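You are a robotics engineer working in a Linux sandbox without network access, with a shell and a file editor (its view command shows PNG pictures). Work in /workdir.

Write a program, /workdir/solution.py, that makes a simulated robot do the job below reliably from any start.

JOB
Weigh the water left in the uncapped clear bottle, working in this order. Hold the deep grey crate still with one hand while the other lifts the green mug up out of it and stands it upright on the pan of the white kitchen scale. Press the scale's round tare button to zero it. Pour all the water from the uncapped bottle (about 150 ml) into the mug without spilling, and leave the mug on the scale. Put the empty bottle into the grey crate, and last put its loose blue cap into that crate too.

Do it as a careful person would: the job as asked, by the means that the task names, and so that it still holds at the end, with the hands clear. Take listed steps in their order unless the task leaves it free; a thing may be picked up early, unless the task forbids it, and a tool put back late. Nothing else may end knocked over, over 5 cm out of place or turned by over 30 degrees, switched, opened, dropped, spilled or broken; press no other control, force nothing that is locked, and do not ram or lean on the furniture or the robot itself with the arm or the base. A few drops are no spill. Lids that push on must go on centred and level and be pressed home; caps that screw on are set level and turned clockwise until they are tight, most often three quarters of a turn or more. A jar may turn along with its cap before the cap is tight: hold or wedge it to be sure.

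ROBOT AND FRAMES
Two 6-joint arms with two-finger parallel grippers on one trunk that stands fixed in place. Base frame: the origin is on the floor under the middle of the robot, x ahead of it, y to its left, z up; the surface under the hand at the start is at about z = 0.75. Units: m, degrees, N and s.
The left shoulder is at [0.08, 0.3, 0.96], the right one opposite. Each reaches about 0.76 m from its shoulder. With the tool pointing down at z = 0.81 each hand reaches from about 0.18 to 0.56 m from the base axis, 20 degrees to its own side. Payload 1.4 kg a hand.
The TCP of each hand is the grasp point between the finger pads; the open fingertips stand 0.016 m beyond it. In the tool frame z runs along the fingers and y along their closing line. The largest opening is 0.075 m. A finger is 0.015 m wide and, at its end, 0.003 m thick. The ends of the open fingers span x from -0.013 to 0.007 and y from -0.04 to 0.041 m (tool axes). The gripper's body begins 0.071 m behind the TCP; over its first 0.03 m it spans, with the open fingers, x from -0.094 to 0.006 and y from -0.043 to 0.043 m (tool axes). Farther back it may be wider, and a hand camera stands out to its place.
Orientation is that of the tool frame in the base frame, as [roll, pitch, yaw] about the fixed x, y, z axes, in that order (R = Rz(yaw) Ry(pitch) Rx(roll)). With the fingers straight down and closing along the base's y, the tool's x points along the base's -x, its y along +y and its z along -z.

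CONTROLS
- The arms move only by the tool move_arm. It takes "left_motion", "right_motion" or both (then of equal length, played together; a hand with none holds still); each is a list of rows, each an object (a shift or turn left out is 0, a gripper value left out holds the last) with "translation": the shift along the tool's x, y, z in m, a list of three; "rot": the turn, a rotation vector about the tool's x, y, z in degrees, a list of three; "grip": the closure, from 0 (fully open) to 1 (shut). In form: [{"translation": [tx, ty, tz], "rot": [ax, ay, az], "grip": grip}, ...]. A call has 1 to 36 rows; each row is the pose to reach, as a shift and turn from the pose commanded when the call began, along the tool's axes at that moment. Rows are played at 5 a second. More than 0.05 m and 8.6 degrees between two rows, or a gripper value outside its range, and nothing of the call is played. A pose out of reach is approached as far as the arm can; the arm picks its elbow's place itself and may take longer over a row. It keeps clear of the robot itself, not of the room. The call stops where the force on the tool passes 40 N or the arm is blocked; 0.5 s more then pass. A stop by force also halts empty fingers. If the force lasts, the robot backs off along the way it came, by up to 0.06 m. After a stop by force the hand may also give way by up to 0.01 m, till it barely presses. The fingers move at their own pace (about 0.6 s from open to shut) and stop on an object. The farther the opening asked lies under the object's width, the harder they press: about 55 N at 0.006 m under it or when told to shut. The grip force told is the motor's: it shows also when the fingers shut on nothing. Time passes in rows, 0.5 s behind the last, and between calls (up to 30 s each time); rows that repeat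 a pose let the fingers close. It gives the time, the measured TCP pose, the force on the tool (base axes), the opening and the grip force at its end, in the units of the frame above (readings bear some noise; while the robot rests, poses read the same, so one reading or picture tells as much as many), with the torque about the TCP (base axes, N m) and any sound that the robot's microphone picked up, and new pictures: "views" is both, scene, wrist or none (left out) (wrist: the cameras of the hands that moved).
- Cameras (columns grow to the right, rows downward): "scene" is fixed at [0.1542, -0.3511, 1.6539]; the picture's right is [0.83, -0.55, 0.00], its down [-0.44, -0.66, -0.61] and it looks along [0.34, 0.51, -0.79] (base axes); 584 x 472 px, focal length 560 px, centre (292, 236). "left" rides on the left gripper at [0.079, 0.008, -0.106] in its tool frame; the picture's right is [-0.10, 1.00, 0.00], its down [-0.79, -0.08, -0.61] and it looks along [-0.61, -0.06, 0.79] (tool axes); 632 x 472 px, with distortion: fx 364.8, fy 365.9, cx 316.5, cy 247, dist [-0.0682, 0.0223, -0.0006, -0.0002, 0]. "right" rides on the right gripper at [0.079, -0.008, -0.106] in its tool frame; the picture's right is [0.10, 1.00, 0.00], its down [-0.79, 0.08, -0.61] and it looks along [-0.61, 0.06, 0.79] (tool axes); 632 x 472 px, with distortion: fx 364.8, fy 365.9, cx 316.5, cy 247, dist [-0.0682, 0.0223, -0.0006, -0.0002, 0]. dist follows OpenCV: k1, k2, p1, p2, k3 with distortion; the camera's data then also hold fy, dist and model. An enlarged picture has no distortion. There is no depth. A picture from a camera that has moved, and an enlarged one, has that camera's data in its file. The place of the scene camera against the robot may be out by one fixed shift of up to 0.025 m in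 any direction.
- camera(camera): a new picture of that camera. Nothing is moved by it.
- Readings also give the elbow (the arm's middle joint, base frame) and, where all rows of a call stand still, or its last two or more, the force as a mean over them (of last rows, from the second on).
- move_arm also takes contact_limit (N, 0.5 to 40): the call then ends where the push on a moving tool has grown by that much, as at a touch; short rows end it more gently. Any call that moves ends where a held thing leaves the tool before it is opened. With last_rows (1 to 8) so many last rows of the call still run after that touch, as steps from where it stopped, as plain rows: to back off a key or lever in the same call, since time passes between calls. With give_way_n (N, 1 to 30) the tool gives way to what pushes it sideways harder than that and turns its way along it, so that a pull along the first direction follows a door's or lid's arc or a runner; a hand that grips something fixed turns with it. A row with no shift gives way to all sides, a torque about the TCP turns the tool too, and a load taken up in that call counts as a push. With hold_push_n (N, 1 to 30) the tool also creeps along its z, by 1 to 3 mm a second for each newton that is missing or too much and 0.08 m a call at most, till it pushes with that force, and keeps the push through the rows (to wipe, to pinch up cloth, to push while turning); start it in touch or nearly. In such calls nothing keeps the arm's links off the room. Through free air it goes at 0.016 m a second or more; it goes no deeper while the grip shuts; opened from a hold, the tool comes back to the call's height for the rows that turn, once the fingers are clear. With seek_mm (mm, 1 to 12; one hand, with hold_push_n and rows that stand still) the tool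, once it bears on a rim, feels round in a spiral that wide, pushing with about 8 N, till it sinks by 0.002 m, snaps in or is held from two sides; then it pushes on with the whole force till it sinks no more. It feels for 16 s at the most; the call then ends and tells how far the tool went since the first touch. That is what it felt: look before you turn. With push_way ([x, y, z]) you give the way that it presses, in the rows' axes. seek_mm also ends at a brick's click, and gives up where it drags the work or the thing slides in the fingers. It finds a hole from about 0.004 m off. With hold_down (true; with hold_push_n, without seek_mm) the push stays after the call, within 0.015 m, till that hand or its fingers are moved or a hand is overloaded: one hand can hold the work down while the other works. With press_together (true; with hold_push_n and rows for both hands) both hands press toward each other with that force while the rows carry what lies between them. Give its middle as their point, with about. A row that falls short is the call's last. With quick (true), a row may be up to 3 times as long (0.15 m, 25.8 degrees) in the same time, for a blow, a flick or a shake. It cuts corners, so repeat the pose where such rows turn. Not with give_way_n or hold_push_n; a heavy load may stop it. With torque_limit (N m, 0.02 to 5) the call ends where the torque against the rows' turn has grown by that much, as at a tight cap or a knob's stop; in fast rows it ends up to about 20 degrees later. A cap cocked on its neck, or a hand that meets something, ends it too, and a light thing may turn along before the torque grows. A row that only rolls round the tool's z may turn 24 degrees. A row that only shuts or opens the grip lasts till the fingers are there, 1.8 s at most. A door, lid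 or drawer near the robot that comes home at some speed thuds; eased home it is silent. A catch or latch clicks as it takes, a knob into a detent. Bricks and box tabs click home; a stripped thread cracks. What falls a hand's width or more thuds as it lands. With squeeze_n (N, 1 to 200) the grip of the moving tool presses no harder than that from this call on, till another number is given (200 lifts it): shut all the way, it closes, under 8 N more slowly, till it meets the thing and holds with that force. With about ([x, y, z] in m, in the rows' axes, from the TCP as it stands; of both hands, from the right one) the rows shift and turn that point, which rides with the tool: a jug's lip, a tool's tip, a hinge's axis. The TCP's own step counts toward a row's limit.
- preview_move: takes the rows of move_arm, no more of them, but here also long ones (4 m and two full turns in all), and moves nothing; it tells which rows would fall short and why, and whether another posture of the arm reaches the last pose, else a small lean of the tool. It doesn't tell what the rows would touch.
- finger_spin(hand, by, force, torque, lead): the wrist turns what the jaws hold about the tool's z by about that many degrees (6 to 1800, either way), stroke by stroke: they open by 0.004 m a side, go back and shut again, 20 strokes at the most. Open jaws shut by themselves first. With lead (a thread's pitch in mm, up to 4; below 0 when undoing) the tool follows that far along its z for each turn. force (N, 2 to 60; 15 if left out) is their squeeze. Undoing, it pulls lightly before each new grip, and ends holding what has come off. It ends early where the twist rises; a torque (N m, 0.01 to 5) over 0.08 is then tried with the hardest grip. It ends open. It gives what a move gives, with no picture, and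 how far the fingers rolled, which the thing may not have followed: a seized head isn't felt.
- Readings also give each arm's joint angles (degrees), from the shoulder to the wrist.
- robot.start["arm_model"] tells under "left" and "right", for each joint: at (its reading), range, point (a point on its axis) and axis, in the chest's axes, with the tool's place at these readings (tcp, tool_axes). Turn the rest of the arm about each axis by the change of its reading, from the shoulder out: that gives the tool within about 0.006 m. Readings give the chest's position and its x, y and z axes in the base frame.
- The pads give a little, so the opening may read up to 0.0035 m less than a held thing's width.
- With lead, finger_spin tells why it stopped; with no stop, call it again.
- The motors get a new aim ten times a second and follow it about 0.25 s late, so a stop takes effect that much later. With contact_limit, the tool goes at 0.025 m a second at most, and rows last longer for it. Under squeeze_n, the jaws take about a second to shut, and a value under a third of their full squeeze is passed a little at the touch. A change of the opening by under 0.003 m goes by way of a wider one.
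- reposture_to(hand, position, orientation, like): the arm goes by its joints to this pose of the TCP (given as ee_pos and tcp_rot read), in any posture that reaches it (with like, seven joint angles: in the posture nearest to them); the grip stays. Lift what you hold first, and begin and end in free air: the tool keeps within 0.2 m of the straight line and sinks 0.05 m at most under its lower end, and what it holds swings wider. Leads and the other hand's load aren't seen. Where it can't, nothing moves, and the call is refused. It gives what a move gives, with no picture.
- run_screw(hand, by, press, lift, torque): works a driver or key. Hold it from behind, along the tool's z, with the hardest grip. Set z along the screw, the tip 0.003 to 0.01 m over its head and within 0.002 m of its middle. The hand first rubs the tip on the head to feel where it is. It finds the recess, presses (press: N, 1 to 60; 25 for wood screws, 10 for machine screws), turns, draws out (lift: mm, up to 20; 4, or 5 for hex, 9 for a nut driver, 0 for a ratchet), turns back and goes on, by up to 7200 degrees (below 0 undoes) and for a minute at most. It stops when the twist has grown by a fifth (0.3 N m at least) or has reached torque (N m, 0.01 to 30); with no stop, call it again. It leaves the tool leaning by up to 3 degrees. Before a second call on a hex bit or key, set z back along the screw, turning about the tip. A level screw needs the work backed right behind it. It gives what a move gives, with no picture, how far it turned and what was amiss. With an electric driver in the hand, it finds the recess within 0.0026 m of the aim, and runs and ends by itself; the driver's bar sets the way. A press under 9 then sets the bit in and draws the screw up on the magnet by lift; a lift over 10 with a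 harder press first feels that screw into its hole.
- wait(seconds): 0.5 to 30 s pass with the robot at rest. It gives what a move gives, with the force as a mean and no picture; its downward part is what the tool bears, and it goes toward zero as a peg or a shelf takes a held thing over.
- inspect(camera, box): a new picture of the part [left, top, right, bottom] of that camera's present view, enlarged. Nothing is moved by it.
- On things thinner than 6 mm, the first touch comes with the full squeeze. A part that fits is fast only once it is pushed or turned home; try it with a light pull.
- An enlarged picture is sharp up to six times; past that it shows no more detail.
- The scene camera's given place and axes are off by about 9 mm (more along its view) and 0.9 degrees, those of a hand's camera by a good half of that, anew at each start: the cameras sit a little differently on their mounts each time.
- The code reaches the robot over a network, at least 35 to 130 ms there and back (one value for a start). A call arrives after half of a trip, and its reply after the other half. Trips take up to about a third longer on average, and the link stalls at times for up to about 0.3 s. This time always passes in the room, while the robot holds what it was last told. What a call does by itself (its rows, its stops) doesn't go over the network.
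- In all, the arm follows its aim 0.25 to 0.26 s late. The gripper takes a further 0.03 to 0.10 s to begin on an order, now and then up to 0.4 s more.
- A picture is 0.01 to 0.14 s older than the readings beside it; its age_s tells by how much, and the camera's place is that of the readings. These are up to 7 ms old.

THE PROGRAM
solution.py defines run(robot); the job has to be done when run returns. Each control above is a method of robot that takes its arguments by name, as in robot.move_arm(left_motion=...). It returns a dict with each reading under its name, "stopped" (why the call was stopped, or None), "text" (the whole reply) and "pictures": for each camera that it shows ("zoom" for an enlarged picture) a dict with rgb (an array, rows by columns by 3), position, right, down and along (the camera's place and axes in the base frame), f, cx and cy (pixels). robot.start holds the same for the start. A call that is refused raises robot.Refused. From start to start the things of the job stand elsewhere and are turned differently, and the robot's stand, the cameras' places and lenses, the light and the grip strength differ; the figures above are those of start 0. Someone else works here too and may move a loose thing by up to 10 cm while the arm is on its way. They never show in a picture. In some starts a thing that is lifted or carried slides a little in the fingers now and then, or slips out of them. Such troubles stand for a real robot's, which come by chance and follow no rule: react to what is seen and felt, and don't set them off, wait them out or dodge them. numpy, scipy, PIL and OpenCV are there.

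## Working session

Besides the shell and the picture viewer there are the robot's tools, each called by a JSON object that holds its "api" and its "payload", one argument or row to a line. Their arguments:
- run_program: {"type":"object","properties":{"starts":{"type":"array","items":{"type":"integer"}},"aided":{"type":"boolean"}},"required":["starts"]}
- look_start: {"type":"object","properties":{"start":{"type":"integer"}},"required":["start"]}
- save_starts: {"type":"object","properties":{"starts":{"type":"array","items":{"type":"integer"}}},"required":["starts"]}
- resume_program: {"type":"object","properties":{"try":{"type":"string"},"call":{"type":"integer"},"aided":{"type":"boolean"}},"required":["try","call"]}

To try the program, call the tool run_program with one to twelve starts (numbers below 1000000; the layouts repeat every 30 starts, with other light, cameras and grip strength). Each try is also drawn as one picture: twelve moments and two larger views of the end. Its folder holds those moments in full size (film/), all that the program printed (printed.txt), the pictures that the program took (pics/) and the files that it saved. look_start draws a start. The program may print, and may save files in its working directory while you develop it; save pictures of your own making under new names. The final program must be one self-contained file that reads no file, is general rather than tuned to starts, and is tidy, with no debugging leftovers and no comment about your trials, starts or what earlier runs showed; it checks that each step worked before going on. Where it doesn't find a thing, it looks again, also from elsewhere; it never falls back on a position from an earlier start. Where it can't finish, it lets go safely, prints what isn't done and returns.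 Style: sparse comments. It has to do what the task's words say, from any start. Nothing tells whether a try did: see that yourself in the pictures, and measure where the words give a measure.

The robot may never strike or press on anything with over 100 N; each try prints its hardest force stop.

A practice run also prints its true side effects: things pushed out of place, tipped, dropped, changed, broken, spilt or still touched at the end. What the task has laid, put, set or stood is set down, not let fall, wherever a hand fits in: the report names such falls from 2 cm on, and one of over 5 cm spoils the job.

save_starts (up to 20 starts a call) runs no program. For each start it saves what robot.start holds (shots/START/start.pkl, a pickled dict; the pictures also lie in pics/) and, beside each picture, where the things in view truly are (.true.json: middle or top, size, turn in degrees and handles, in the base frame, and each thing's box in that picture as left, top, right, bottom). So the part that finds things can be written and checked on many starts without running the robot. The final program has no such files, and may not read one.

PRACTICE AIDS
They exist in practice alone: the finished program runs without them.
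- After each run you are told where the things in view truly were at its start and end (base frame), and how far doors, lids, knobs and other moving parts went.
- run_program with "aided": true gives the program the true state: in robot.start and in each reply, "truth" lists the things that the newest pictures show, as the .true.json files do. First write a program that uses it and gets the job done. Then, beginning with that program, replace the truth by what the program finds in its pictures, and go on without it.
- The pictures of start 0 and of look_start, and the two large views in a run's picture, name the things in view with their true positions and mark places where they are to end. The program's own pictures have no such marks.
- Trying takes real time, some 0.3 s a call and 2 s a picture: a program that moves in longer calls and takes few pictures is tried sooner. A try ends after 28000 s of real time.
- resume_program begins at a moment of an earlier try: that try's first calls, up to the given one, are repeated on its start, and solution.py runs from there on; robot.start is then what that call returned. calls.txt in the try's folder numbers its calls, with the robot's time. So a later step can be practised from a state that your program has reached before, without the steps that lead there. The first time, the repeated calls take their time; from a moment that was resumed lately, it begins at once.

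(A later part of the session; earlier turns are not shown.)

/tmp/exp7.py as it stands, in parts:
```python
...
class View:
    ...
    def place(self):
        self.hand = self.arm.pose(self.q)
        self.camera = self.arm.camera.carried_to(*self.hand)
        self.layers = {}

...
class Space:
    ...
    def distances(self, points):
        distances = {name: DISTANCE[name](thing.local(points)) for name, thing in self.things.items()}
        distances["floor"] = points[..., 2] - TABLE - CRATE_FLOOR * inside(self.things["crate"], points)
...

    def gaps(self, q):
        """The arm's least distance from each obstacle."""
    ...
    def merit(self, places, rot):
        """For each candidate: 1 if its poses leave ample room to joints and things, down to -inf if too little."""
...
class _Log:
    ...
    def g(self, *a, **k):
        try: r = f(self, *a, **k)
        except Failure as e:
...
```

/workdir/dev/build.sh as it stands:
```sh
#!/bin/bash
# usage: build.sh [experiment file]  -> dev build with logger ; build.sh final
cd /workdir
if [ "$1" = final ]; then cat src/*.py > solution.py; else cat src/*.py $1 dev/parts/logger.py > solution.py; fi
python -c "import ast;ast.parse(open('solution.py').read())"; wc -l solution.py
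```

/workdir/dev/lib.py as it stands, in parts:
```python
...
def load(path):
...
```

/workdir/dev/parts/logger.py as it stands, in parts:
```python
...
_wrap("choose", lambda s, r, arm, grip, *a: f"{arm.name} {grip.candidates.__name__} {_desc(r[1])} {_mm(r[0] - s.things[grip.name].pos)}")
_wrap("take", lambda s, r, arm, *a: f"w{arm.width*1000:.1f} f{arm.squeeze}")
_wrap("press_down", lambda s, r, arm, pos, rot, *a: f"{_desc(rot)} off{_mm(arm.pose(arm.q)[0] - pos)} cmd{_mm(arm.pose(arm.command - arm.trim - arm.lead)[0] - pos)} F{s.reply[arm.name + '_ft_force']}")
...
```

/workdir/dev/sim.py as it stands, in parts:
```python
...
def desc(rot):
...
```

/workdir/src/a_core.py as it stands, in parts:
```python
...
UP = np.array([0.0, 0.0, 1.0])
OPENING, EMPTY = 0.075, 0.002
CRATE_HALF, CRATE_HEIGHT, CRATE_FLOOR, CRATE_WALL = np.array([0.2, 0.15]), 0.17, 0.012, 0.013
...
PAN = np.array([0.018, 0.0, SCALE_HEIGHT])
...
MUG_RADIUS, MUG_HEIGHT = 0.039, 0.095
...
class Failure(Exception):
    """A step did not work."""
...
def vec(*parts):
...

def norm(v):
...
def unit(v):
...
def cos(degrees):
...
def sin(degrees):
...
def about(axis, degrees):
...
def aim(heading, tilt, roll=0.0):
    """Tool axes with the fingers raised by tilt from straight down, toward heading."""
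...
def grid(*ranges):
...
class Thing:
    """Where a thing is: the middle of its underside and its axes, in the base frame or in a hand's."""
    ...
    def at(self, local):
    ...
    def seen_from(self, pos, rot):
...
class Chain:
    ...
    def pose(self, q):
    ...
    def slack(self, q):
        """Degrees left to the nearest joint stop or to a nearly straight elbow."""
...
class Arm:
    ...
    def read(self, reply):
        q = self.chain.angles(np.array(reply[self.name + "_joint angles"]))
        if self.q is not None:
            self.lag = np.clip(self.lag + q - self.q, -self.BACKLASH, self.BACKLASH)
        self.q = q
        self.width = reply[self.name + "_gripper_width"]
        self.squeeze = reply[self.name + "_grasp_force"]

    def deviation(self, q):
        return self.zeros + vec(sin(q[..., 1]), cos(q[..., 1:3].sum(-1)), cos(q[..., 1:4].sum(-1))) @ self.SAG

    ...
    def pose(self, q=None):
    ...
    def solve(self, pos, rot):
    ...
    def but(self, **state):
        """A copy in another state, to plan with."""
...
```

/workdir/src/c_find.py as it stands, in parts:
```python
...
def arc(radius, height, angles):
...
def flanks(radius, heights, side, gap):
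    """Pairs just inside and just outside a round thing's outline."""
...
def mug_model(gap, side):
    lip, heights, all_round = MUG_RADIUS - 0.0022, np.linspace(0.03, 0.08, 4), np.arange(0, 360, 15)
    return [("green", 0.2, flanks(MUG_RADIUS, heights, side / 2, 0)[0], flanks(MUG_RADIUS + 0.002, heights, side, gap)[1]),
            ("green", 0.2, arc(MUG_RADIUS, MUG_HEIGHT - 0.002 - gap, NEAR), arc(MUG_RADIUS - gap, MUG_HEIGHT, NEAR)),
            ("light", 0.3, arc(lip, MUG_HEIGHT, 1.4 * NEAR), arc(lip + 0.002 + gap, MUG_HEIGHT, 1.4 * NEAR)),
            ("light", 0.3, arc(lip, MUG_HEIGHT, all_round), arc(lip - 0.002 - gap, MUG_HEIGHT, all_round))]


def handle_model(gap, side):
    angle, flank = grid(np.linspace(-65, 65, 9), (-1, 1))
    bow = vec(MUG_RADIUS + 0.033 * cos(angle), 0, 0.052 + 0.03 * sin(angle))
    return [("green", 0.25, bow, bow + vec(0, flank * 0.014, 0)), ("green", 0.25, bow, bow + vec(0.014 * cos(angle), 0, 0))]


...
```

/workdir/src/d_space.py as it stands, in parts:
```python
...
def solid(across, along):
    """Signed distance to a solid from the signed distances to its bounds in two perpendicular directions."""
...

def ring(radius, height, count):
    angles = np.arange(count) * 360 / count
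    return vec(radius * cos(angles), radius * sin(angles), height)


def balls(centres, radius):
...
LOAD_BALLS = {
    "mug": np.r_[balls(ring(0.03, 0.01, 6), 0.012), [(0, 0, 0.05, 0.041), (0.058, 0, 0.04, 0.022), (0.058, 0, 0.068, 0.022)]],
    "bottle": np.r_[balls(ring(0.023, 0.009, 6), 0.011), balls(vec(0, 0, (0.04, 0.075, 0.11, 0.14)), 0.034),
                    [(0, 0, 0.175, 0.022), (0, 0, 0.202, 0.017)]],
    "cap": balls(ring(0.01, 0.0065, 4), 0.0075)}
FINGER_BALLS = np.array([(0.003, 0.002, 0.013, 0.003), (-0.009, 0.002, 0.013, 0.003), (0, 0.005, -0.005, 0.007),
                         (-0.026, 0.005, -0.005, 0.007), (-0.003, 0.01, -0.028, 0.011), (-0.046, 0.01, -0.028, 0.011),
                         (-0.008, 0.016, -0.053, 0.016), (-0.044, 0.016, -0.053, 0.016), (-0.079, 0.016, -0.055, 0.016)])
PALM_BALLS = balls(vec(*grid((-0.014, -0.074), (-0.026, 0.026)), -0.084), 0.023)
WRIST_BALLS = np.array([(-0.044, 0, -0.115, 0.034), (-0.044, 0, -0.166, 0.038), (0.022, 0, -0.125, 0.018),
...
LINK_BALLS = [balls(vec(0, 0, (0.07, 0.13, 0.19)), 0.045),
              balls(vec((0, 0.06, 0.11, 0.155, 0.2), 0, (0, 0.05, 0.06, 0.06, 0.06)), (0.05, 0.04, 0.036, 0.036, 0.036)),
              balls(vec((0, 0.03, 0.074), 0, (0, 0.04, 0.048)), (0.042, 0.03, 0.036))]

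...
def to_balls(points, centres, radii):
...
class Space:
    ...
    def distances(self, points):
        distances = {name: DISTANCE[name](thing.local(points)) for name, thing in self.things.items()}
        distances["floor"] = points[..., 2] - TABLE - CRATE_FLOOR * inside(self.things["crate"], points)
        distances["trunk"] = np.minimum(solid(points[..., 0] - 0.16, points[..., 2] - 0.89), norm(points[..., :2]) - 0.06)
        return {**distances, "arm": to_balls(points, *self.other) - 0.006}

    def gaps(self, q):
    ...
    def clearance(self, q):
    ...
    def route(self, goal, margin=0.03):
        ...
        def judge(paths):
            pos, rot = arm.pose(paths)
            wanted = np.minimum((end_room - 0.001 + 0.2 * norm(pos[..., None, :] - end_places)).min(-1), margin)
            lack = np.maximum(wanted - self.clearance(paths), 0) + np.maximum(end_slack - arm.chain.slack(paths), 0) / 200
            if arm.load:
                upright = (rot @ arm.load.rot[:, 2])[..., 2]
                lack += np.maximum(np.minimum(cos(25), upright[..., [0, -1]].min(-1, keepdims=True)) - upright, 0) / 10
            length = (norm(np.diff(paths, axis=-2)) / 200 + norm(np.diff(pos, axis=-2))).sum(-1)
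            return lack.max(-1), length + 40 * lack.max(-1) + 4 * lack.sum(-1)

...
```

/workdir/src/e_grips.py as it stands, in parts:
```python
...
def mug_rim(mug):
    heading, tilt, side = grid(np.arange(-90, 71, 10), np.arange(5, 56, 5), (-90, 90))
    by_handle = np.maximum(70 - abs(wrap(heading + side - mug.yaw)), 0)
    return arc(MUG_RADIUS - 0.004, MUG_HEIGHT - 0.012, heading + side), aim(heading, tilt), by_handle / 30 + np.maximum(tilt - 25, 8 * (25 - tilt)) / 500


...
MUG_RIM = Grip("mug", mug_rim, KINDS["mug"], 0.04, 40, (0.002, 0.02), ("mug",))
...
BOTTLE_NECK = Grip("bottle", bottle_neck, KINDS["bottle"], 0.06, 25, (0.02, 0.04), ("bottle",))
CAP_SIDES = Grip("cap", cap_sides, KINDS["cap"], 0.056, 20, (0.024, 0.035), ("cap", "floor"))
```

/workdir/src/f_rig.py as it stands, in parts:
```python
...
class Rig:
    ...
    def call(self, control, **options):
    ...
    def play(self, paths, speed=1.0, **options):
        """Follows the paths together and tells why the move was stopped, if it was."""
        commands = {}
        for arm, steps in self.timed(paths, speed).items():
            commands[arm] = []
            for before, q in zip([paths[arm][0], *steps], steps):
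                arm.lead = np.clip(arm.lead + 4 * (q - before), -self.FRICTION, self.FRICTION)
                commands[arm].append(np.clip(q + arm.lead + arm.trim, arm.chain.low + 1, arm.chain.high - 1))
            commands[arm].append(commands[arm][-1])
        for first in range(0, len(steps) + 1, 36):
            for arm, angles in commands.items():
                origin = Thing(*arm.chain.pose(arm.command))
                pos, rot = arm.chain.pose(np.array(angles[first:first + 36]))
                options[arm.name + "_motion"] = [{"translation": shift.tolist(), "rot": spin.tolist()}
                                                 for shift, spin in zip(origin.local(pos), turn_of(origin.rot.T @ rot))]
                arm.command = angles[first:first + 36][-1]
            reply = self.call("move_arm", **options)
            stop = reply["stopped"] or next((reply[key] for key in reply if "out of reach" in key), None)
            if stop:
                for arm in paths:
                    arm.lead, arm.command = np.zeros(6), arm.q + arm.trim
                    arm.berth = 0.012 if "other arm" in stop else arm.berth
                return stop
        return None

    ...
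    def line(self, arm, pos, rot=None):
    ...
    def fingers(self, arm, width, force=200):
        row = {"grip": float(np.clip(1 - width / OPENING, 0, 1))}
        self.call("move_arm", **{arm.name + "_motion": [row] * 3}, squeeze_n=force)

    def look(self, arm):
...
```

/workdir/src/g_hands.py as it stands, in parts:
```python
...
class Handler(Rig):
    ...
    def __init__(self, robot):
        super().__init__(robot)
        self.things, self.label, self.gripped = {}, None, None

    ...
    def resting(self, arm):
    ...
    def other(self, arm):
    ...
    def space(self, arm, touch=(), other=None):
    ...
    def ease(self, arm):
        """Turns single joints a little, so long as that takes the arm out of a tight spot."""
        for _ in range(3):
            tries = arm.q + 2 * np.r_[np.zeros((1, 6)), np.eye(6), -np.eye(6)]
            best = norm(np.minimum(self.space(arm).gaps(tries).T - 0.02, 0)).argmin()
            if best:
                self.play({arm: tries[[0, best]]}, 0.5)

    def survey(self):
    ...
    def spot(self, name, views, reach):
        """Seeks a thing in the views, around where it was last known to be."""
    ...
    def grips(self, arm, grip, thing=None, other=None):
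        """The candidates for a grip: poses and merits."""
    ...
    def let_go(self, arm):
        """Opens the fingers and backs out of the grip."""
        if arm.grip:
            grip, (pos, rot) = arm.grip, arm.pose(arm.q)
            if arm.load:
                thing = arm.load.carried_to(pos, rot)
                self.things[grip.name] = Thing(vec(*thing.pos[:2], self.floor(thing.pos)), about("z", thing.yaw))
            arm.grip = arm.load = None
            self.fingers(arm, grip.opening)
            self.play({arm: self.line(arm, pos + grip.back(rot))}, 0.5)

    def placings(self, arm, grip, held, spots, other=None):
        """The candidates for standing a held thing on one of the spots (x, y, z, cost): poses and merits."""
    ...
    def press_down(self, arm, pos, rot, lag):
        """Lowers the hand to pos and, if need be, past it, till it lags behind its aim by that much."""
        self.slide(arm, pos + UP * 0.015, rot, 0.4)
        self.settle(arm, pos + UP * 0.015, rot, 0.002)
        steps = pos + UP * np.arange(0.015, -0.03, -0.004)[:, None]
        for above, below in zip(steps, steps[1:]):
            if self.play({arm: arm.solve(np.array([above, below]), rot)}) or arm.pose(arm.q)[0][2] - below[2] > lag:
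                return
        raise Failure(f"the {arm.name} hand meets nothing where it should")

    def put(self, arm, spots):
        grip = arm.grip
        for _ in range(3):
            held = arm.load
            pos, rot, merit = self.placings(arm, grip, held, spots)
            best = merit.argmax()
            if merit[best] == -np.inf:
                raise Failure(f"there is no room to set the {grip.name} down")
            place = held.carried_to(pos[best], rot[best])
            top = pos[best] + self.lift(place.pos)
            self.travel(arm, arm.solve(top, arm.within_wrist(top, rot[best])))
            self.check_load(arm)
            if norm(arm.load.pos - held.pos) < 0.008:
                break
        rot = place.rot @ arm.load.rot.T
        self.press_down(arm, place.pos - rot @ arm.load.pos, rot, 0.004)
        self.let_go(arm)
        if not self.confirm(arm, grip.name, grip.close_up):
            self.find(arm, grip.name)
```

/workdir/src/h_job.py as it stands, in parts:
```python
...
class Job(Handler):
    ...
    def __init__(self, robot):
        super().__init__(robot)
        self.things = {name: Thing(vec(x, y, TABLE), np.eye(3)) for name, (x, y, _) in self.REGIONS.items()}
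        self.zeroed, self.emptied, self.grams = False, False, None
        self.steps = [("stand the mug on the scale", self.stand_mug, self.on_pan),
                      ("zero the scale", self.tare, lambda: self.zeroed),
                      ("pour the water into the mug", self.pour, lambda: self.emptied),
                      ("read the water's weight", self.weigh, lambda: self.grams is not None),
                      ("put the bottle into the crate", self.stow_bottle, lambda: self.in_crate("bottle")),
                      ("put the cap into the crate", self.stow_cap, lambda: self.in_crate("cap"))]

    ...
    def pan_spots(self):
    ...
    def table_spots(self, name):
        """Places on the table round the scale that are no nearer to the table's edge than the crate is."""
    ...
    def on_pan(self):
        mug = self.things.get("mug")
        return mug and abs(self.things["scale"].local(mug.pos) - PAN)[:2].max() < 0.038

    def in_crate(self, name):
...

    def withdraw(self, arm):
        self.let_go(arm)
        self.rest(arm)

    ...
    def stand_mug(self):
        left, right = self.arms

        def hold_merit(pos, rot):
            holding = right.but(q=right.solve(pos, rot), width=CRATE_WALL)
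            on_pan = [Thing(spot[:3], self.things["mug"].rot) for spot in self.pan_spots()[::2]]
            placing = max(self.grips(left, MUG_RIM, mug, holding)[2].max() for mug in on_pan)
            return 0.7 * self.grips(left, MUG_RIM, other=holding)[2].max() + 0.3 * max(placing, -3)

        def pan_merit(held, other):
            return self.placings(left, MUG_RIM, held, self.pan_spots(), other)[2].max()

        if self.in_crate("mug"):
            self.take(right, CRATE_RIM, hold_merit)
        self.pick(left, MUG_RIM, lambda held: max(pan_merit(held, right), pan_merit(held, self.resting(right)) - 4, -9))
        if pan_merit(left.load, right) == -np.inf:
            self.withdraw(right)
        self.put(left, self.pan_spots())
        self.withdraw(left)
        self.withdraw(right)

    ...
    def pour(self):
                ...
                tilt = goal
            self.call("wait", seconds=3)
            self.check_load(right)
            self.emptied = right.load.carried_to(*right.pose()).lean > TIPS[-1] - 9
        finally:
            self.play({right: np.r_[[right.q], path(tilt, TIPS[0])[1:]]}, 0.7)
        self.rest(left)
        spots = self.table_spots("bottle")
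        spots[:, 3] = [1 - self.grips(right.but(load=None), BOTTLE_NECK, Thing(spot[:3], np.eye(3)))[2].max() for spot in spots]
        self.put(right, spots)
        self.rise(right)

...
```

```bash
cd /workdir; python - <<'E'
p='/workdir/src/f_rig.py';s=open(p).read()
s=s.replace('''                    arm.lead, arm.command = np.zeros(6), arm.q + arm.trim
''','''                    arm.halt()
''')
s=s.replace('''        self.call("move_arm", **{arm.name + "_motion": [row] * 3}, squeeze_n=force)
''','''        for _ in range(3):
            if not self.call("move_arm", **{arm.name + "_motion": [row] * 3}, squeeze_n=force)["stopped"]:
                return
            arm.halt()
        raise Failure(f"the fingers of the {arm.name} hand are blocked")
''')
open(p,'w').write(s)
p='/workdir/src/a_core.py';s=open(p).read()
s=s.replace('''    def deviation(self, q):''','''    def halt(self):
        """Takes the place that the arm has got to as the commanded one, as the robot does after a stop."""
        self.lead, self.command = np.zeros(6), self.q + self.trim

    def deviation(self, q):''')
open(p,'w').write(s)
p='/workdir/src/g_hands.py';s=open(p).read()
s=s.replace('''        self.press_down(arm, place.pos - rot @ arm.load.pos, rot, 0.004)
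''','''        self.press_down(arm, place.pos - rot @ arm.load.pos, rot, 0.004)
        self.play({arm: self.line(arm, arm.pose(arm.q)[0] + UP * 0.001)})
''')
open(p,'w').write(s)
E
cat > dev/t46.py <<'E'
from dev.sim import *
j=Dry(17,int(sys.argv[1]));left,right=j.arms;crate=j.things['crate'];mug=j.things['mug']
left.q=j.resting(left).q
spots=j.pan_spots()
res=[]
for wall,along,tilt,hd,flip in product((0,1),np.arange(.03,.37,.04),(20,35,50,60,70,80),(0,),(0,1)):
    if wall==0 and along>.28: continue
    local=vec(along*wall,along*(1-wall),CRATE_HEIGHT-.005)-[*(CRATE_HALF-CRATE_WALL/2),0]
    pos=crate.at(local)
    if flip==0: rot=aim(crate.yaw+90*(1-wall),float(tilt))
    else: rot=aim(crate.yaw+90*wall,float(tilt),90.*(1 if wall else -1))
    if flip and tilt>50: continue
    sp=j.space(right.but(width=.046),('crate',))
    m=sp.merit([pos[None],pos[None]+UP*.05],rot[None])[0]
    if m==-np.inf: continue
    h=right.but(q=right.solve(pos,rot),width=CRATE_WALL)
    P,R,M=j.grips(left,MUG_RIM,other=h)
    best=(-np.inf,)
    for i in np.argsort(-M)[:25]:
        if M[i]==-np.inf: break
        pm=j.placings(left,MUG_RIM,mug.seen_from(P[i],R[i]),spots,h)[2].max()
        if pm+M[i]>best[0]: best=(pm+M[i],M[i],pm,desc(R[i]))
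    res.append((best[0]+m,wall,along,tilt,flip,m,best))
for r in sorted(res,key=lambda r:-r[0])[:12]: print(np.round(r[:6],2),r[6])
print(len(res))
E
time python -m dev.t46 1
```

```text
[ -inf  0.    0.03 20.    0.    0.36] (-inf,)
[ -inf  0.    0.03 35.    0.    1.  ] (-inf,)
[ -inf  0.    0.03 35.    1.    1.  ] (-inf,)
[ -inf  0.    0.03 50.    0.    1.  ] (-inf,)
[ -inf  0.    0.03 50.    1.    1.  ] (-inf,)
[ -inf  0.    0.03 60.    0.    1.  ] (-inf,)
[ -inf  0.    0.03 70.    0.    1.  ] (-inf,)
[ -inf  0.    0.03 80.    0.    1.  ] (-inf,)
[ -inf  0.    0.07 35.    0.    1.  ] (-inf,)
[ -inf  0.    0.07 35.    1.    0.34] (-inf,)
[ -inf  0.    0.07 50.    0.    1.  ] (-inf,)
[ -inf  0.    0.07 50.    1.    1.  ] (-inf,)
37
real	0m5.813s
user	0m5.601s
sys	0m0.331s
```

```bash
cd /workdir; cat > dev/t47.py <<'E'
from dev.sim import *
for n in map(int,sys.argv[1:]):
    j=Dry(n,1);left,right=j.arms;crate=j.things['crate'];mug=j.things['mug']
    left.q=j.resting(left).q
    heading,tilt,roll,depth=grid(np.arange(0,91,5),np.arange(10,66,5),(-30,-15,0,15,30),(.012,))
    out=[]
    for side in (-90,90):
        rot=aim(heading,tilt,roll);c=unit(rot[...,1]*[1,1,0])*np.sign(side)
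        pos=mug.pos+c*(MUG_RADIUS-.004)+UP*(MUG_HEIGHT-.012)
        sp=j.space(right.but(width=.03),('mug',))
        q=right.solve(pos,rot);sl=right.chain.slack(q);g=sp.gaps(q);names=list(sp.distances(pos[:1]))+['guard']
        val=np.minimum(g.min(0)*1000,sl*2)
        for i in np.argsort(-val)[:3]: print(n,mug.pos[:2].round(2),side,heading[i],tilt[i],roll[i],'slack%.1f'%sl[i],names[g[:,i].argmin()],'%.0f'%(g[:,i].min()*1000),q[i].round())
E
python -m dev.t47 17 6 12 10
```

```text
17 [0.54 0.15] -90 15 65 0 slack46.7 crate 9 [ 45.  59. -20.  -6. -26.  14.]
17 [0.54 0.15] -90 0 60 -30 slack10.4 crate 8 [ 49.  75. -56.  28. -40.   0.]
17 [0.54 0.15] -90 0 65 -30 slack22.9 crate 8 [ 50.  71. -43.  14. -43.  -3.]
17 [0.54 0.15] 90 45 65 0 slack47.8 crate 10 [ 45.  59. -18. -10.   1.   0.]
17 [0.54 0.15] 90 35 60 -15 slack37.8 crate 9 [ 48.  62. -28.   2. -11.  -8.]
17 [0.54 0.15] 90 60 50 30 slack7.2 crate 9 [ 40.  74. -59.  32.  16.  18.]
6 [0.48 0.15] -90 15 35 0 slack20.8 crate 8 [ 47.  62. -45.  42. -17.  27.]
6 [0.48 0.15] -90 25 30 15 slack15.9 crate 6 [ 44.  64. -50.  47.  -9.  32.]
6 [0.48 0.15] -90 20 30 15 slack16.5 crate 6 [ 45.  63. -50.  48. -11.  37.]
6 [0.48 0.15] 90 60 35 30 slack6.3 crate 11 [ 47.  70. -60.  45.   8.  19.]
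6 [0.48 0.15] 90 65 35 30 slack4.2 crate 8 [ 46.  71. -62.  46.  11.  14.]
6 [0.48 0.15] 90 60 40 30 slack26.6 crate 8 [ 46.  61. -40.  28.  10.  19.]
12 [0.43 0.15] -90 25 25 15 slack12.0 crate 16 [ 47.  66. -54.  58.  -9.  31.]
12 [0.43 0.15] -90 0 40 -30 slack11.8 crate 13 [ 54.  68. -54.  53. -31.  13.]
12 [0.43 0.15] -90 15 30 0 slack17.6 crate 12 [ 49.  63. -49.  53. -16.  27.]
12 [0.43 0.15] 90 65 35 30 slack22.3 crate 16 [ 49.  62. -44.  40.   9.  13.]
12 [0.43 0.15] 90 65 40 30 slack36.0 crate 13 [ 48.  56. -30.  28.  11.  14.]
12 [0.43 0.15] 90 55 35 15 slack26.2 crate 12 [ 51.  60. -40.  38.   3.   8.]
10 [0.53 0.25] -90 20 65 15 slack4.9 crate -6 [ 51.  79. -61.  14. -28.  27.]
10 [0.53 0.25] -90 25 65 15 slack9.0 crate -10 [ 49.  77. -57.  11. -23.  24.]
10 [0.53 0.25] -90 30 65 15 slack10.6 crate -13 [ 48.  77. -56.   9. -17.  21.]
10 [0.53 0.25] 90 80 60 -30 slack-2.0 crate -13 [ 46.  81. -68.  26.  28. -51.]
10 [0.53 0.25] 90 60 60 -30 slack3.4 crate -14 [ 51.  79. -63.  18.   7. -37.]
10 [0.53 0.25] 90 80 65 -30 slack15.3 crate -14 [ 46.  75. -51.  10.  30. -48.]
```

```bash
cd /workdir; cat > dev/t48.py <<'E'
from dev.sim import *
j=Dry(17,int(sys.argv[1]));left,right=j.arms;crate=j.things['crate'];mug=j.things['mug'];scale=j.things['scale']
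left.q=j.resting(left).q
x,y,hd,tl,sd=grid((-.04,-.026,0,.026,.04),(0,.026,.04),np.arange(-90,61,10),np.arange(20,61,5),(-90,90))
foot=scale.at(PAN+vec(x,y,0));rot=aim(hd,tl);pos=foot+arc(MUG_RADIUS-.004,MUG_HEIGHT-.012,hd+sd)
q=left.solve(pos,rot);ok=left.chain.slack(q)>4;x,y,hd,tl,sd,q=[a[ok] for a in(x,y,hd,tl,sd,q)];print(len(q))
res=[]
for wall,along,tilt in product((0,1),(.03,.04,.05,.07,.09,.12),(30,45,60,70,80,85)):
    if along<.02+.011*np.tan(np.radians(tilt))-.005: continue
    local=vec(along*wall,along*(1-wall),CRATE_HEIGHT-.005)-[*(CRATE_HALF-CRATE_WALL/2),0]
    p=crate.at(local);r=aim(crate.yaw+90*(1-wall),float(tilt))
    m=j.space(right.but(width=.046),('crate',)).merit([p[None],p[None]+UP*.05],r[None])[0]
    if m==-np.inf: continue
    h=right.but(q=right.solve(p,r),width=CRATE_WALL)
    sp=j.space(left.but(width=.02),('mug',),h);g=sp.gaps(q);names=list(sp.distances(p[None]))+['guard']
    for lim in (.03,.05):
        v=np.where(np.maximum(abs(x),y)<lim,g.min(0),-1);i=v.argmax()
        res.append((v[i],f'lim{lim} wall{wall} along{along} tilt{tilt} m{m:.1f} | x{x[i]} y{y[i]} h{hd[i]} t{tl[i]} s{sd[i]} slack{left.chain.slack(q[i]):.0f} '+' '.join(f'{n}{a*1000:.0f}' for n,a in zip(names,g[:,i]) if a<.03)))
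for r in sorted(res,reverse=True)[:16]: print(r[1])
E
time python -m dev.t48 1; python - <<'E'
import json,glob
for f in glob.glob('/workdir/shots/17/pics/*scene*.true.json'):
    for t in json.load(open(f))['things']:
        if 'scale' in t['name']: print(t)
E
```

```text
1305
lim0.05 wall1 along0.09 tilt30 m0.9 | x-0.026 y0.0 h0 t60 s-90 slack20 bottle29 arm28 guard15
lim0.03 wall1 along0.09 tilt30 m0.9 | x-0.026 y0.0 h0 t60 s-90 slack20 bottle29 arm28 guard15
lim0.05 wall1 along0.07 tilt30 m1.0 | x-0.026 y0.0 h0 t55 s-90 slack5 arm22 guard12
lim0.03 wall1 along0.07 tilt30 m1.0 | x-0.026 y0.0 h0 t55 s-90 slack5 arm22 guard12
lim0.05 wall1 along0.05 tilt30 m1.0 | x-0.026 y0.0 h0 t55 s-90 slack5 arm4 guard6
lim0.03 wall1 along0.05 tilt30 m1.0 | x-0.026 y0.0 h0 t55 s-90 slack5 arm4 guard6
lim0.05 wall1 along0.09 tilt80 m0.1 | x-0.04 y0.026 h0 t35 s90 slack25 arm11 guard3
lim0.05 wall0 along0.07 tilt30 m1.0 | x-0.026 y0.0 h0 t55 s-90 slack5 arm15 guard3
lim0.03 wall0 along0.07 tilt30 m1.0 | x-0.026 y0.0 h0 t55 s-90 slack5 arm15 guard3
lim0.05 wall0 along0.05 tilt30 m1.0 | x-0.026 y0.0 h0 t55 s-90 slack5 arm2 guard4
lim0.03 wall0 along0.05 tilt30 m1.0 | x-0.026 y0.0 h0 t55 s-90 slack5 arm2 guard4
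lim0.05 wall0 along0.09 tilt30 m0.9 | x-0.026 y0.0 h0 t55 s-90 slack5 arm20 guard2
lim0.03 wall0 along0.09 tilt30 m0.9 | x-0.026 y0.0 h0 t55 s-90 slack5 arm20 guard2
lim0.05 wall1 along0.04 tilt30 m1.0 | x-0.026 y0.0 h0 t60 s-90 slack20 bottle29 arm1 guard1
lim0.03 wall1 along0.04 tilt30 m1.0 | x-0.026 y0.0 h0 t60 s-90 slack20 bottle29 arm1 guard1
lim0.03 wall1 along0.09 tilt80 m0.1 | x-0.026 y0.026 h0 t35 s90 slack17 arm5 guard1
{'name': 'kitchen scale pan', 'top': [0.548, -0.11, 0.768], 'size': [0.146, 0.14], 'yaw': -90.0}
{'name': 'kitchen scale', 'centre': [0.53, -0.11, 0.759], 'size': [0.17, 0.22, 0.018], 'yaw': -90.0, 'tilt': 0, 'foot_top_z': [0.75, 0.768], 'box': [326, 220, 374, 275]}
real	0m2.957s
user	0m2.878s
sys	0m0.247s
```

```bash
cd /workdir; dev/build.sh final; python -m pyflakes solution.py 2>&1 | head; python - <<'E'
import ast,re,collections
s=open('/workdir/solution.py').read();t=ast.parse(s)
names=set()
for n in ast.walk(t):
    if isinstance(n,(ast.FunctionDef,ast.ClassDef)): names.add(n.name)
    if isinstance(n,ast.Name) and isinstance(n.ctx,ast.Store): names.add(n.id)
    if isinstance(n,ast.Attribute) and isinstance(n.ctx,ast.Store): names.add(n.attr)
    if isinstance(n,ast.arg): names.add(n.arg)
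loads=collections.Counter([n.id for n in ast.walk(t) if isinstance(n,ast.Name) and isinstance(n.ctx,ast.Load)]+[n.attr for n in ast.walk(t) if isinstance(n,ast.Attribute) and isinstance(n.ctx,ast.Load)])
print([n for n in names if not loads[n]])
for f in ast.walk(t):
    if isinstance(f,ast.FunctionDef):
        st={n.id for n in ast.walk(f) if isinstance(n,ast.Name) and isinstance(n.ctx,ast.Store)}|{a.arg for a in f.args.args}
        ld={n.id for n in ast.walk(f) if isinstance(n,ast.Name) and isinstance(n.ctx,ast.Load)}
        if st-ld-{'_'}: print(f.name,st-ld)
for i,l in enumerate(s.splitlines(),1):
    if len(l)>120: print(i,len(l),l.strip()[:70])
E
```

```text
1468 solution.py
python3.13: No module named pyflakes
['cap', 'squeeze', 'run', '_']
crate_model {'side'}
scale_model {'side'}
handle_model {'gap', 'side'}
bottle_body {'bottle'}
bottle_neck {'bottle'}
cap_sides {'cap'}
timed {'self'}
line {'self'}
lookout {'self'}
455 123 return [("green", 0.2, flanks(MUG_RADIUS, heights, side / 2, 0)[0], fl
464 124 return [("green", 0.25, bow, bow + vec(0, flank * 0.014, 0)), ("green"
699 126 "mug": np.r_[balls(ring(0.03, 0.01, 6), 0.012), [(0, 0, 0.05, 0.041), 
705 121 (-0.008, 0.016, -0.053, 0.016), (-0.044, 0.016, -0.053, 0.016), (-0.07
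710 121 balls(vec((0, 0.06, 0.11, 0.155, 0.2), 0, (0, 0.05, 0.06, 0.06, 0.06))
746 122 distances["trunk"] = np.minimum(solid(points[..., 0] - 0.16, points[..
789 122 lack = np.maximum(wanted - self.clearance(paths), 0) + np.maximum(end_
826 153 return arc(MUG_RADIUS - 0.004, MUG_HEIGHT - 0.012, heading + side), ai
1394 128 spots[:, 3] = [1 - self.grips(right.but(load=None), BOTTLE_NECK, Thing
```

```bash
cd /workdir; python - <<'E'
import glob,re,collections
C=collections.defaultdict(list)
for f in sorted(glob.glob('runs/01[45]*/trace.txt')):
    last=None
    for l in open(f):
        w=l.split()
        if w[1]=='choose': last=w[3]
        if w[1]=='press_down':
            m=re.findall(r'\[(.*?)\]',l);C[last].append((int(m[0].split(',')[2]),int(m[1].split(',')[2])))
for k,v in C.items(): print(k,' '.join(f'{a}/{b}' for a,b in sorted(v)))
E
python - <<'E'
def sub(p,*pairs):
    s=open(p).read()
    for a,b in pairs:
        assert a in s,(p,a)
        s=s.replace(a,b)
    open(p,'w').write(s)
sub('/workdir/src/a_core.py',('''        self.squeeze = reply[self.name + "_grasp_force"]\n''',''))
sub('/workdir/dev/parts/logger.py',('f{arm.squeeze}','''f{s.reply[arm.name + '_grasp_force']}'''))
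sub('/workdir/src/c_find.py',
('''    return [("green", 0.2, flanks(MUG_RADIUS, heights, side / 2, 0)[0], flanks(MUG_RADIUS + 0.002, heights, side, gap)[1]),
''','''    body, beside = flanks(MUG_RADIUS, heights, side / 2, 0)[0], flanks(MUG_RADIUS + 0.002, heights, side, gap)[1]
    return [("green", 0.2, body, beside),
'''),
('''    return [("green", 0.25, bow, bow + vec(0, flank * 0.014, 0)), ("green", 0.25, bow, bow + vec(0.014 * cos(angle), 0, 0))]
''','''    return [("green", 0.25, bow, bow + 0.014 * way) for way in (vec(0, flank, 0), vec(cos(angle), 0, 0))]
'''))
sub('/workdir/src/d_space.py',
('''    "mug": np.r_[balls(ring(0.03, 0.01, 6), 0.012), [(0, 0, 0.05, 0.041), (0.058, 0, 0.04, 0.022), (0.058, 0, 0.068, 0.022)]],
''','''    "mug": np.r_[balls(ring(0.03, 0.01, 6), 0.012), [(0, 0, 0.05, 0.041)], balls(vec(0.058, 0, (0.04, 0.068)), 0.022)],
'''),
('''FINGER_BALLS = np.array([(0.003, 0.002, 0.013, 0.003), (-0.009, 0.002, 0.013, 0.003), (0, 0.005, -0.005, 0.007),
                         (-0.026, 0.005, -0.005, 0.007), (-0.003, 0.01, -0.028, 0.011), (-0.046, 0.01, -0.028, 0.011),
                         (-0.008, 0.016, -0.053, 0.016), (-0.044, 0.016, -0.053, 0.016), (-0.079, 0.016, -0.055, 0.016)])
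''','''FINGER_BALLS = np.r_[balls(vec((0.003, -0.009), 0.002, 0.013), 0.003), balls(vec((0, -0.026), 0.005, -0.005), 0.007),
                     balls(vec((-0.003, -0.046), 0.01, -0.028), 0.011),
                     balls(vec((-0.008, -0.044, -0.079), 0.016, (-0.053, -0.053, -0.055)), 0.016)]
'''),
('''              balls(vec((0, 0.06, 0.11, 0.155, 0.2), 0, (0, 0.05, 0.06, 0.06, 0.06)), (0.05, 0.04, 0.036, 0.036, 0.036)),
''','''              np.r_[[(0, 0, 0, 0.05), (0.06, 0, 0.05, 0.04)], balls(vec((0.11, 0.155, 0.2), 0, 0.06), 0.036)],
'''),
('''        distances["trunk"] = np.minimum(solid(points[..., 0] - 0.16, points[..., 2] - 0.89), norm(points[..., :2]) - 0.06)
        return {**distances, "arm": to_balls(points, *self.other) - 0.006}
''','''        return {**distances, "trunk": to_trunk(points), "arm": to_balls(points, *self.other) - 0.006}
'''),
('''def ring(radius, height, count):
    angles = np.arange(count) * 360 / count
    return vec(radius * cos(angles), radius * sin(angles), height)
''','''def to_trunk(p):
    return np.minimum(solid(p[..., 0] - 0.16, p[..., 2] - 0.89), norm(p[..., :2]) - 0.06)


def ring(radius, height, count):
    return arc(radius, height, np.arange(count) * 360 / count)
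'''),
('''            lack = np.maximum(wanted - self.clearance(paths), 0) + np.maximum(end_slack - arm.chain.slack(paths), 0) / 200
''','''            lack = np.maximum(wanted - self.clearance(paths), 0)
            lack += np.maximum(end_slack - arm.chain.slack(paths), 0) / 200
'''))
sub('/workdir/src/e_grips.py',
('''    return arc(MUG_RADIUS - 0.004, MUG_HEIGHT - 0.012, heading + side), aim(heading, tilt), by_handle / 30 + np.maximum(tilt - 25, 8 * (25 - tilt)) / 500
''','''    cost = by_handle / 30 + np.maximum(tilt - 25, 8 * (25 - tilt)) / 500
    return arc(MUG_RADIUS - 0.004, MUG_HEIGHT - 0.012, heading + side), aim(heading, tilt), cost
'''))
sub('/workdir/src/g_hands.py',
('''            if self.play({arm: arm.solve(np.array([above, below]), rot)}) or arm.pose(arm.q)[0][2] - below[2] > lag:
                return
''','''            stop = self.play({arm: arm.solve(np.array([above, below]), rot)})
            if stop or arm.pose(arm.q)[0][2] - below[2] > lag + max(below[2] - pos[2], 0):
                return
'''),
('''self.things, self.label, self.gripped = {}, None, None''','''self.things, self.dropped = {}, set()
        self.label, self.gripped = None, None'''),
('''about("z", thing.yaw))
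            arm.grip = arm.load = None
''','''about("z", thing.yaw))
                self.dropped = self.dropped | {grip.name} if arm.width < EMPTY else self.dropped - {grip.name}
            arm.grip = arm.load = None
'''))
sub('/workdir/src/h_job.py',
('''        spots[:, 3] = [1 - self.grips(right.but(load=None), BOTTLE_NECK, Thing(spot[:3], np.eye(3)))[2].max() for spot in spots]
''','''        spots[:, 3] = [1 - self.ease_of_taking(right.but(load=None), BOTTLE_NECK, spot[:3]) for spot in spots]
'''),
('''        left, right = self.arms

        def left_merit(pos):
            return self.grips(left, CAP_SIDES, Thing(pos, np.eye(3)), self.resting(right))[2].max()

        if left_merit(self.things["cap"].pos) < -1.5:
            spots = self.table_spots("cap")
            spots[:, 3] = [1 - left_merit(spot[:3]) for spot in spots]
''','''        """The left hand reaches the crate's floor; the right one first brings the cap within its reach."""
        left, right = self.arms
        if self.ease_of_taking(left, CAP_SIDES, self.things["cap"].pos) < -1.5 and not self.in_crate("cap"):
            spots = self.table_spots("cap")
            spots[:, 3] = [1 - self.ease_of_taking(left, CAP_SIDES, spot[:3]) for spot in spots]
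'''),
('''    def withdraw(self, arm):''','''    def stowed(self, name):
        return self.in_crate(name) and name not in self.dropped

    def ease_of_taking(self, arm, grip, pos):
        return self.grips(arm, grip, Thing(pos, np.eye(3)), self.resting(self.other(arm)))[2].max()

    def withdraw(self, arm):'''),
('lambda: self.in_crate("bottle"))','lambda: self.stowed("bottle"))'),('lambda: self.in_crate("cap"))','lambda: self.stowed("cap"))'),
('''        return mug and abs(self.things["scale"].local(mug.pos) - PAN)[:2].max() < 0.038''','''        return mug and "mug" not in self.dropped and abs(self.things["scale"].local(mug.pos) - PAN)[:2].max() < 0.038'''))
E
dev/build.sh dev/parts/none.py; (python -m dev.sim all 2 0 5 6 > /tmp/s1.txt 2>&1 &) ; python -m dev.sim all 2 12 17 18; sleep 8; cat /tmp/s1.txt
```

```text
mug_rim -1/-5 1/-5 1/-5 2/-5 2/-5 3/-1 4/-1 4/-1 4/-1 5/-1 5/-1 5/-1 7/3 8/3 8/3 8/3 9/3 10/3 11/7 11/7 11/7 11/7 12/7 12/7
tare_button -5/-17 -5/-17 -5/-17 -5/-17 -5/-17 -4/-17 -4/-17 -4/-13 -3/-13 -3/-13 -3/-13 -3/-13 -3/-13 -3/-13 -3/-13 -3/-13 -3/-13 -3/-13 -2/-13 -2/-13 -2/-13 -2/-13 0/-9
bottle_body -3/-9 -2/-9 -2/-9 -1/-9 -1/-5 0/-5 0/-5 0/-5 0/-5 0/-5 1/-5 1/-5 1/-5 1/-5 1/-5 1/-5 2/-5 2/-5 3/-5 3/-5 3/-1 3/-1 4/-1
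bottle_neck -3/-9 -2/-9 -2/-9 -2/-9 -2/-9 -2/-9 -2/-9 -1/-5 0/-5 0/-5 0/-5 0/-5 0/-5 1/-5 1/-5 1/-5 2/-5 2/-5 2/-5 2/-5 5/-1 6/-1 11/7
cap_sides -5/-13 -5/-9 -4/-9 -4/-9 -3/-9 -3/-9 -3/-9 -3/-9 -3/-9 -3/-9 -3/-9 -3/-9 -3/-9 -2/-9 -2/-9 -2/-9 -2/-9 -1/-5 -1/-5 0/-5 0/-5 0/-5 0/-5 0/-5 0/-5 0/-5 0/-5 0/-5 1/-5 1/-5 1/-5 1/-5 1/-5 1/-5 1/-5 1/-5 2/-5 2/-5 2/-5 2/-5 3/-5 3/-5 3/-1 3/-1 3/-1 13/7
1580 solution.py
12 [0.4614 0.178 ] 29s rows1062 r:crate_rim h0 t77 m1.0 | l:mug_rim h-30 t35 m1.0 | put [ 0.44 -0.12] h-0 t35 arm30 | l:tare_button h-121 t20 m1.0 | vp4 | r:bottle_body h50 t65 m1.0 | pour h105 m0.94 | put [ 0.39 -0.28] h61 t65 floor32 | vp4 | r:bottle_neck h-20 t55 m1.0 | put [0.38 0.13] h80 t55 crate35 | r:cap_sides h-80 t5 m1.0 | put [ 0.34 -0.28] h10 t5 scale43 | l:cap_sides h-60 t40 m1.0 | put [0.55 0.13] h-40 t40 floor28
17 [0.5593 0.182 ] 31s rows1056 r:crate_rim h90 t60 m1.0 | l:mug_rim h-40 t35 m1.0 | EARLY | put [ 0.52 -0.09] h-10 t35 crate28 | r:tare_button h58 t60 m1.0 | vp4 | r:bottle_body h30 t65 m1.0 | pour h105 m0.94 | put [ 0.45 -0.27] h-63 t65 scale28 | vp4 | r:bottle_neck h-30 t60 m1.0 | put [0.43 0.1 ] h50 t60 crate34 | r:cap_sides h-10 t35 m-0.0 | put [ 0.38 -0.11] h-30 t35 scale26 | l:cap_sides h0 t20 m0.9 | put [0.56 0.17] h-40 t20 crate47
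18 [0.4653 0.2314] 22s rows1022 r:crate_rim h89 t73 m1.0 | l:mug_rim h-30 t25 m1.0 | put [ 0.48 -0.06] h-30 t25 crate23 | l:tare_button h-50 t40 m1.0 | vp4 | r:bottle_body h70 t65 m1.0 | pour h105 m0.94 | put [ 0.39 -0.22] h72 t65 floor32 | vp4 | r:bottle_neck h40 t55 m1.0 | put [0.38 0.15] h60 t55 crate47 | r:cap_sides h-90 t0 m0.9 | put [ 0.35 -0.19] h-90 t0 scale32 | l:cap_sides h-80 t25 m1.0 | put [0.51 0.21] h-30 t25 bottle51
0 [0.5104 0.279 ] 26s rows1063 r:crate_rim h0 t73 m1.0 | l:mug_rim h-30 t35 m1.0 | put [ 0.47 -0.01] h-0 t35 arm32 | l:tare_button h-113 t30 m0.1 | vp4 | r:bottle_body h50 t65 m1.0 | pour h105 m0.94 | put [ 0.4  -0.17] h-40 t65 floor32 | vp4 | r:bottle_neck h-10 t65 m1.0 | put [0.38 0.2 ] h70 t65 crate44 | r:cap_sides h70 t40 m0.5 | put [ 0.4  -0.17] h30 t40 floor28 | l:cap_sides h-60 t25 m1.0 | put [0.55 0.26] h-30 t25 crate58
5 [0.467  0.2796] 31s rows1115 r:crate_rim h90 t73 m1.0 | l:mug_rim h-40 t25 m1.0 | put [ 0.45 -0.04] h-50 t25 crate22 | l:tare_button h-110 t10 m1.0 | vp4 | r:bottle_body h20 t65 m1.0 | pour h120 m0.94 | put [ 0.39 -0.17] h-42 t65 scale28 | vp4 | r:bottle_neck h-10 t60 m1.0 | put [0.34 0.2 ] h60 t60 crate40 | r:cap_sides h90 t35 m1.0 | put [ 0.35 -0.17] h-60 t35 scale39 | l:cap_sides h-60 t20 m1.0 | put [0.47 0.26] h-40 t20 crate47
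6 [0.5065 0.1773] 27s rows1045 r:crate_rim h0 t73 m1.0 | l:mug_rim h-30 t35 m1.0 | put [ 0.47 -0.08] h10 t35 arm19 | l:tare_button h-31 t40 m1.0 | vp4 | r:bottle_body h0 t65 m1.0 | pour h105 m0.94 | put [ 0.39 -0.27] h67 t65 floor32 | vp4 | r:bottle_neck h30 t55 m1.0 | put [0.38 0.13] h40 t55 crate34 | r:cap_sides h-20 t25 m0.9 | put [ 0.39 -0.27] h70 t25 scale50 | l:cap_sides h-50 t45 m0.5 | put [0.59 0.22] h0 t45 floor15
```

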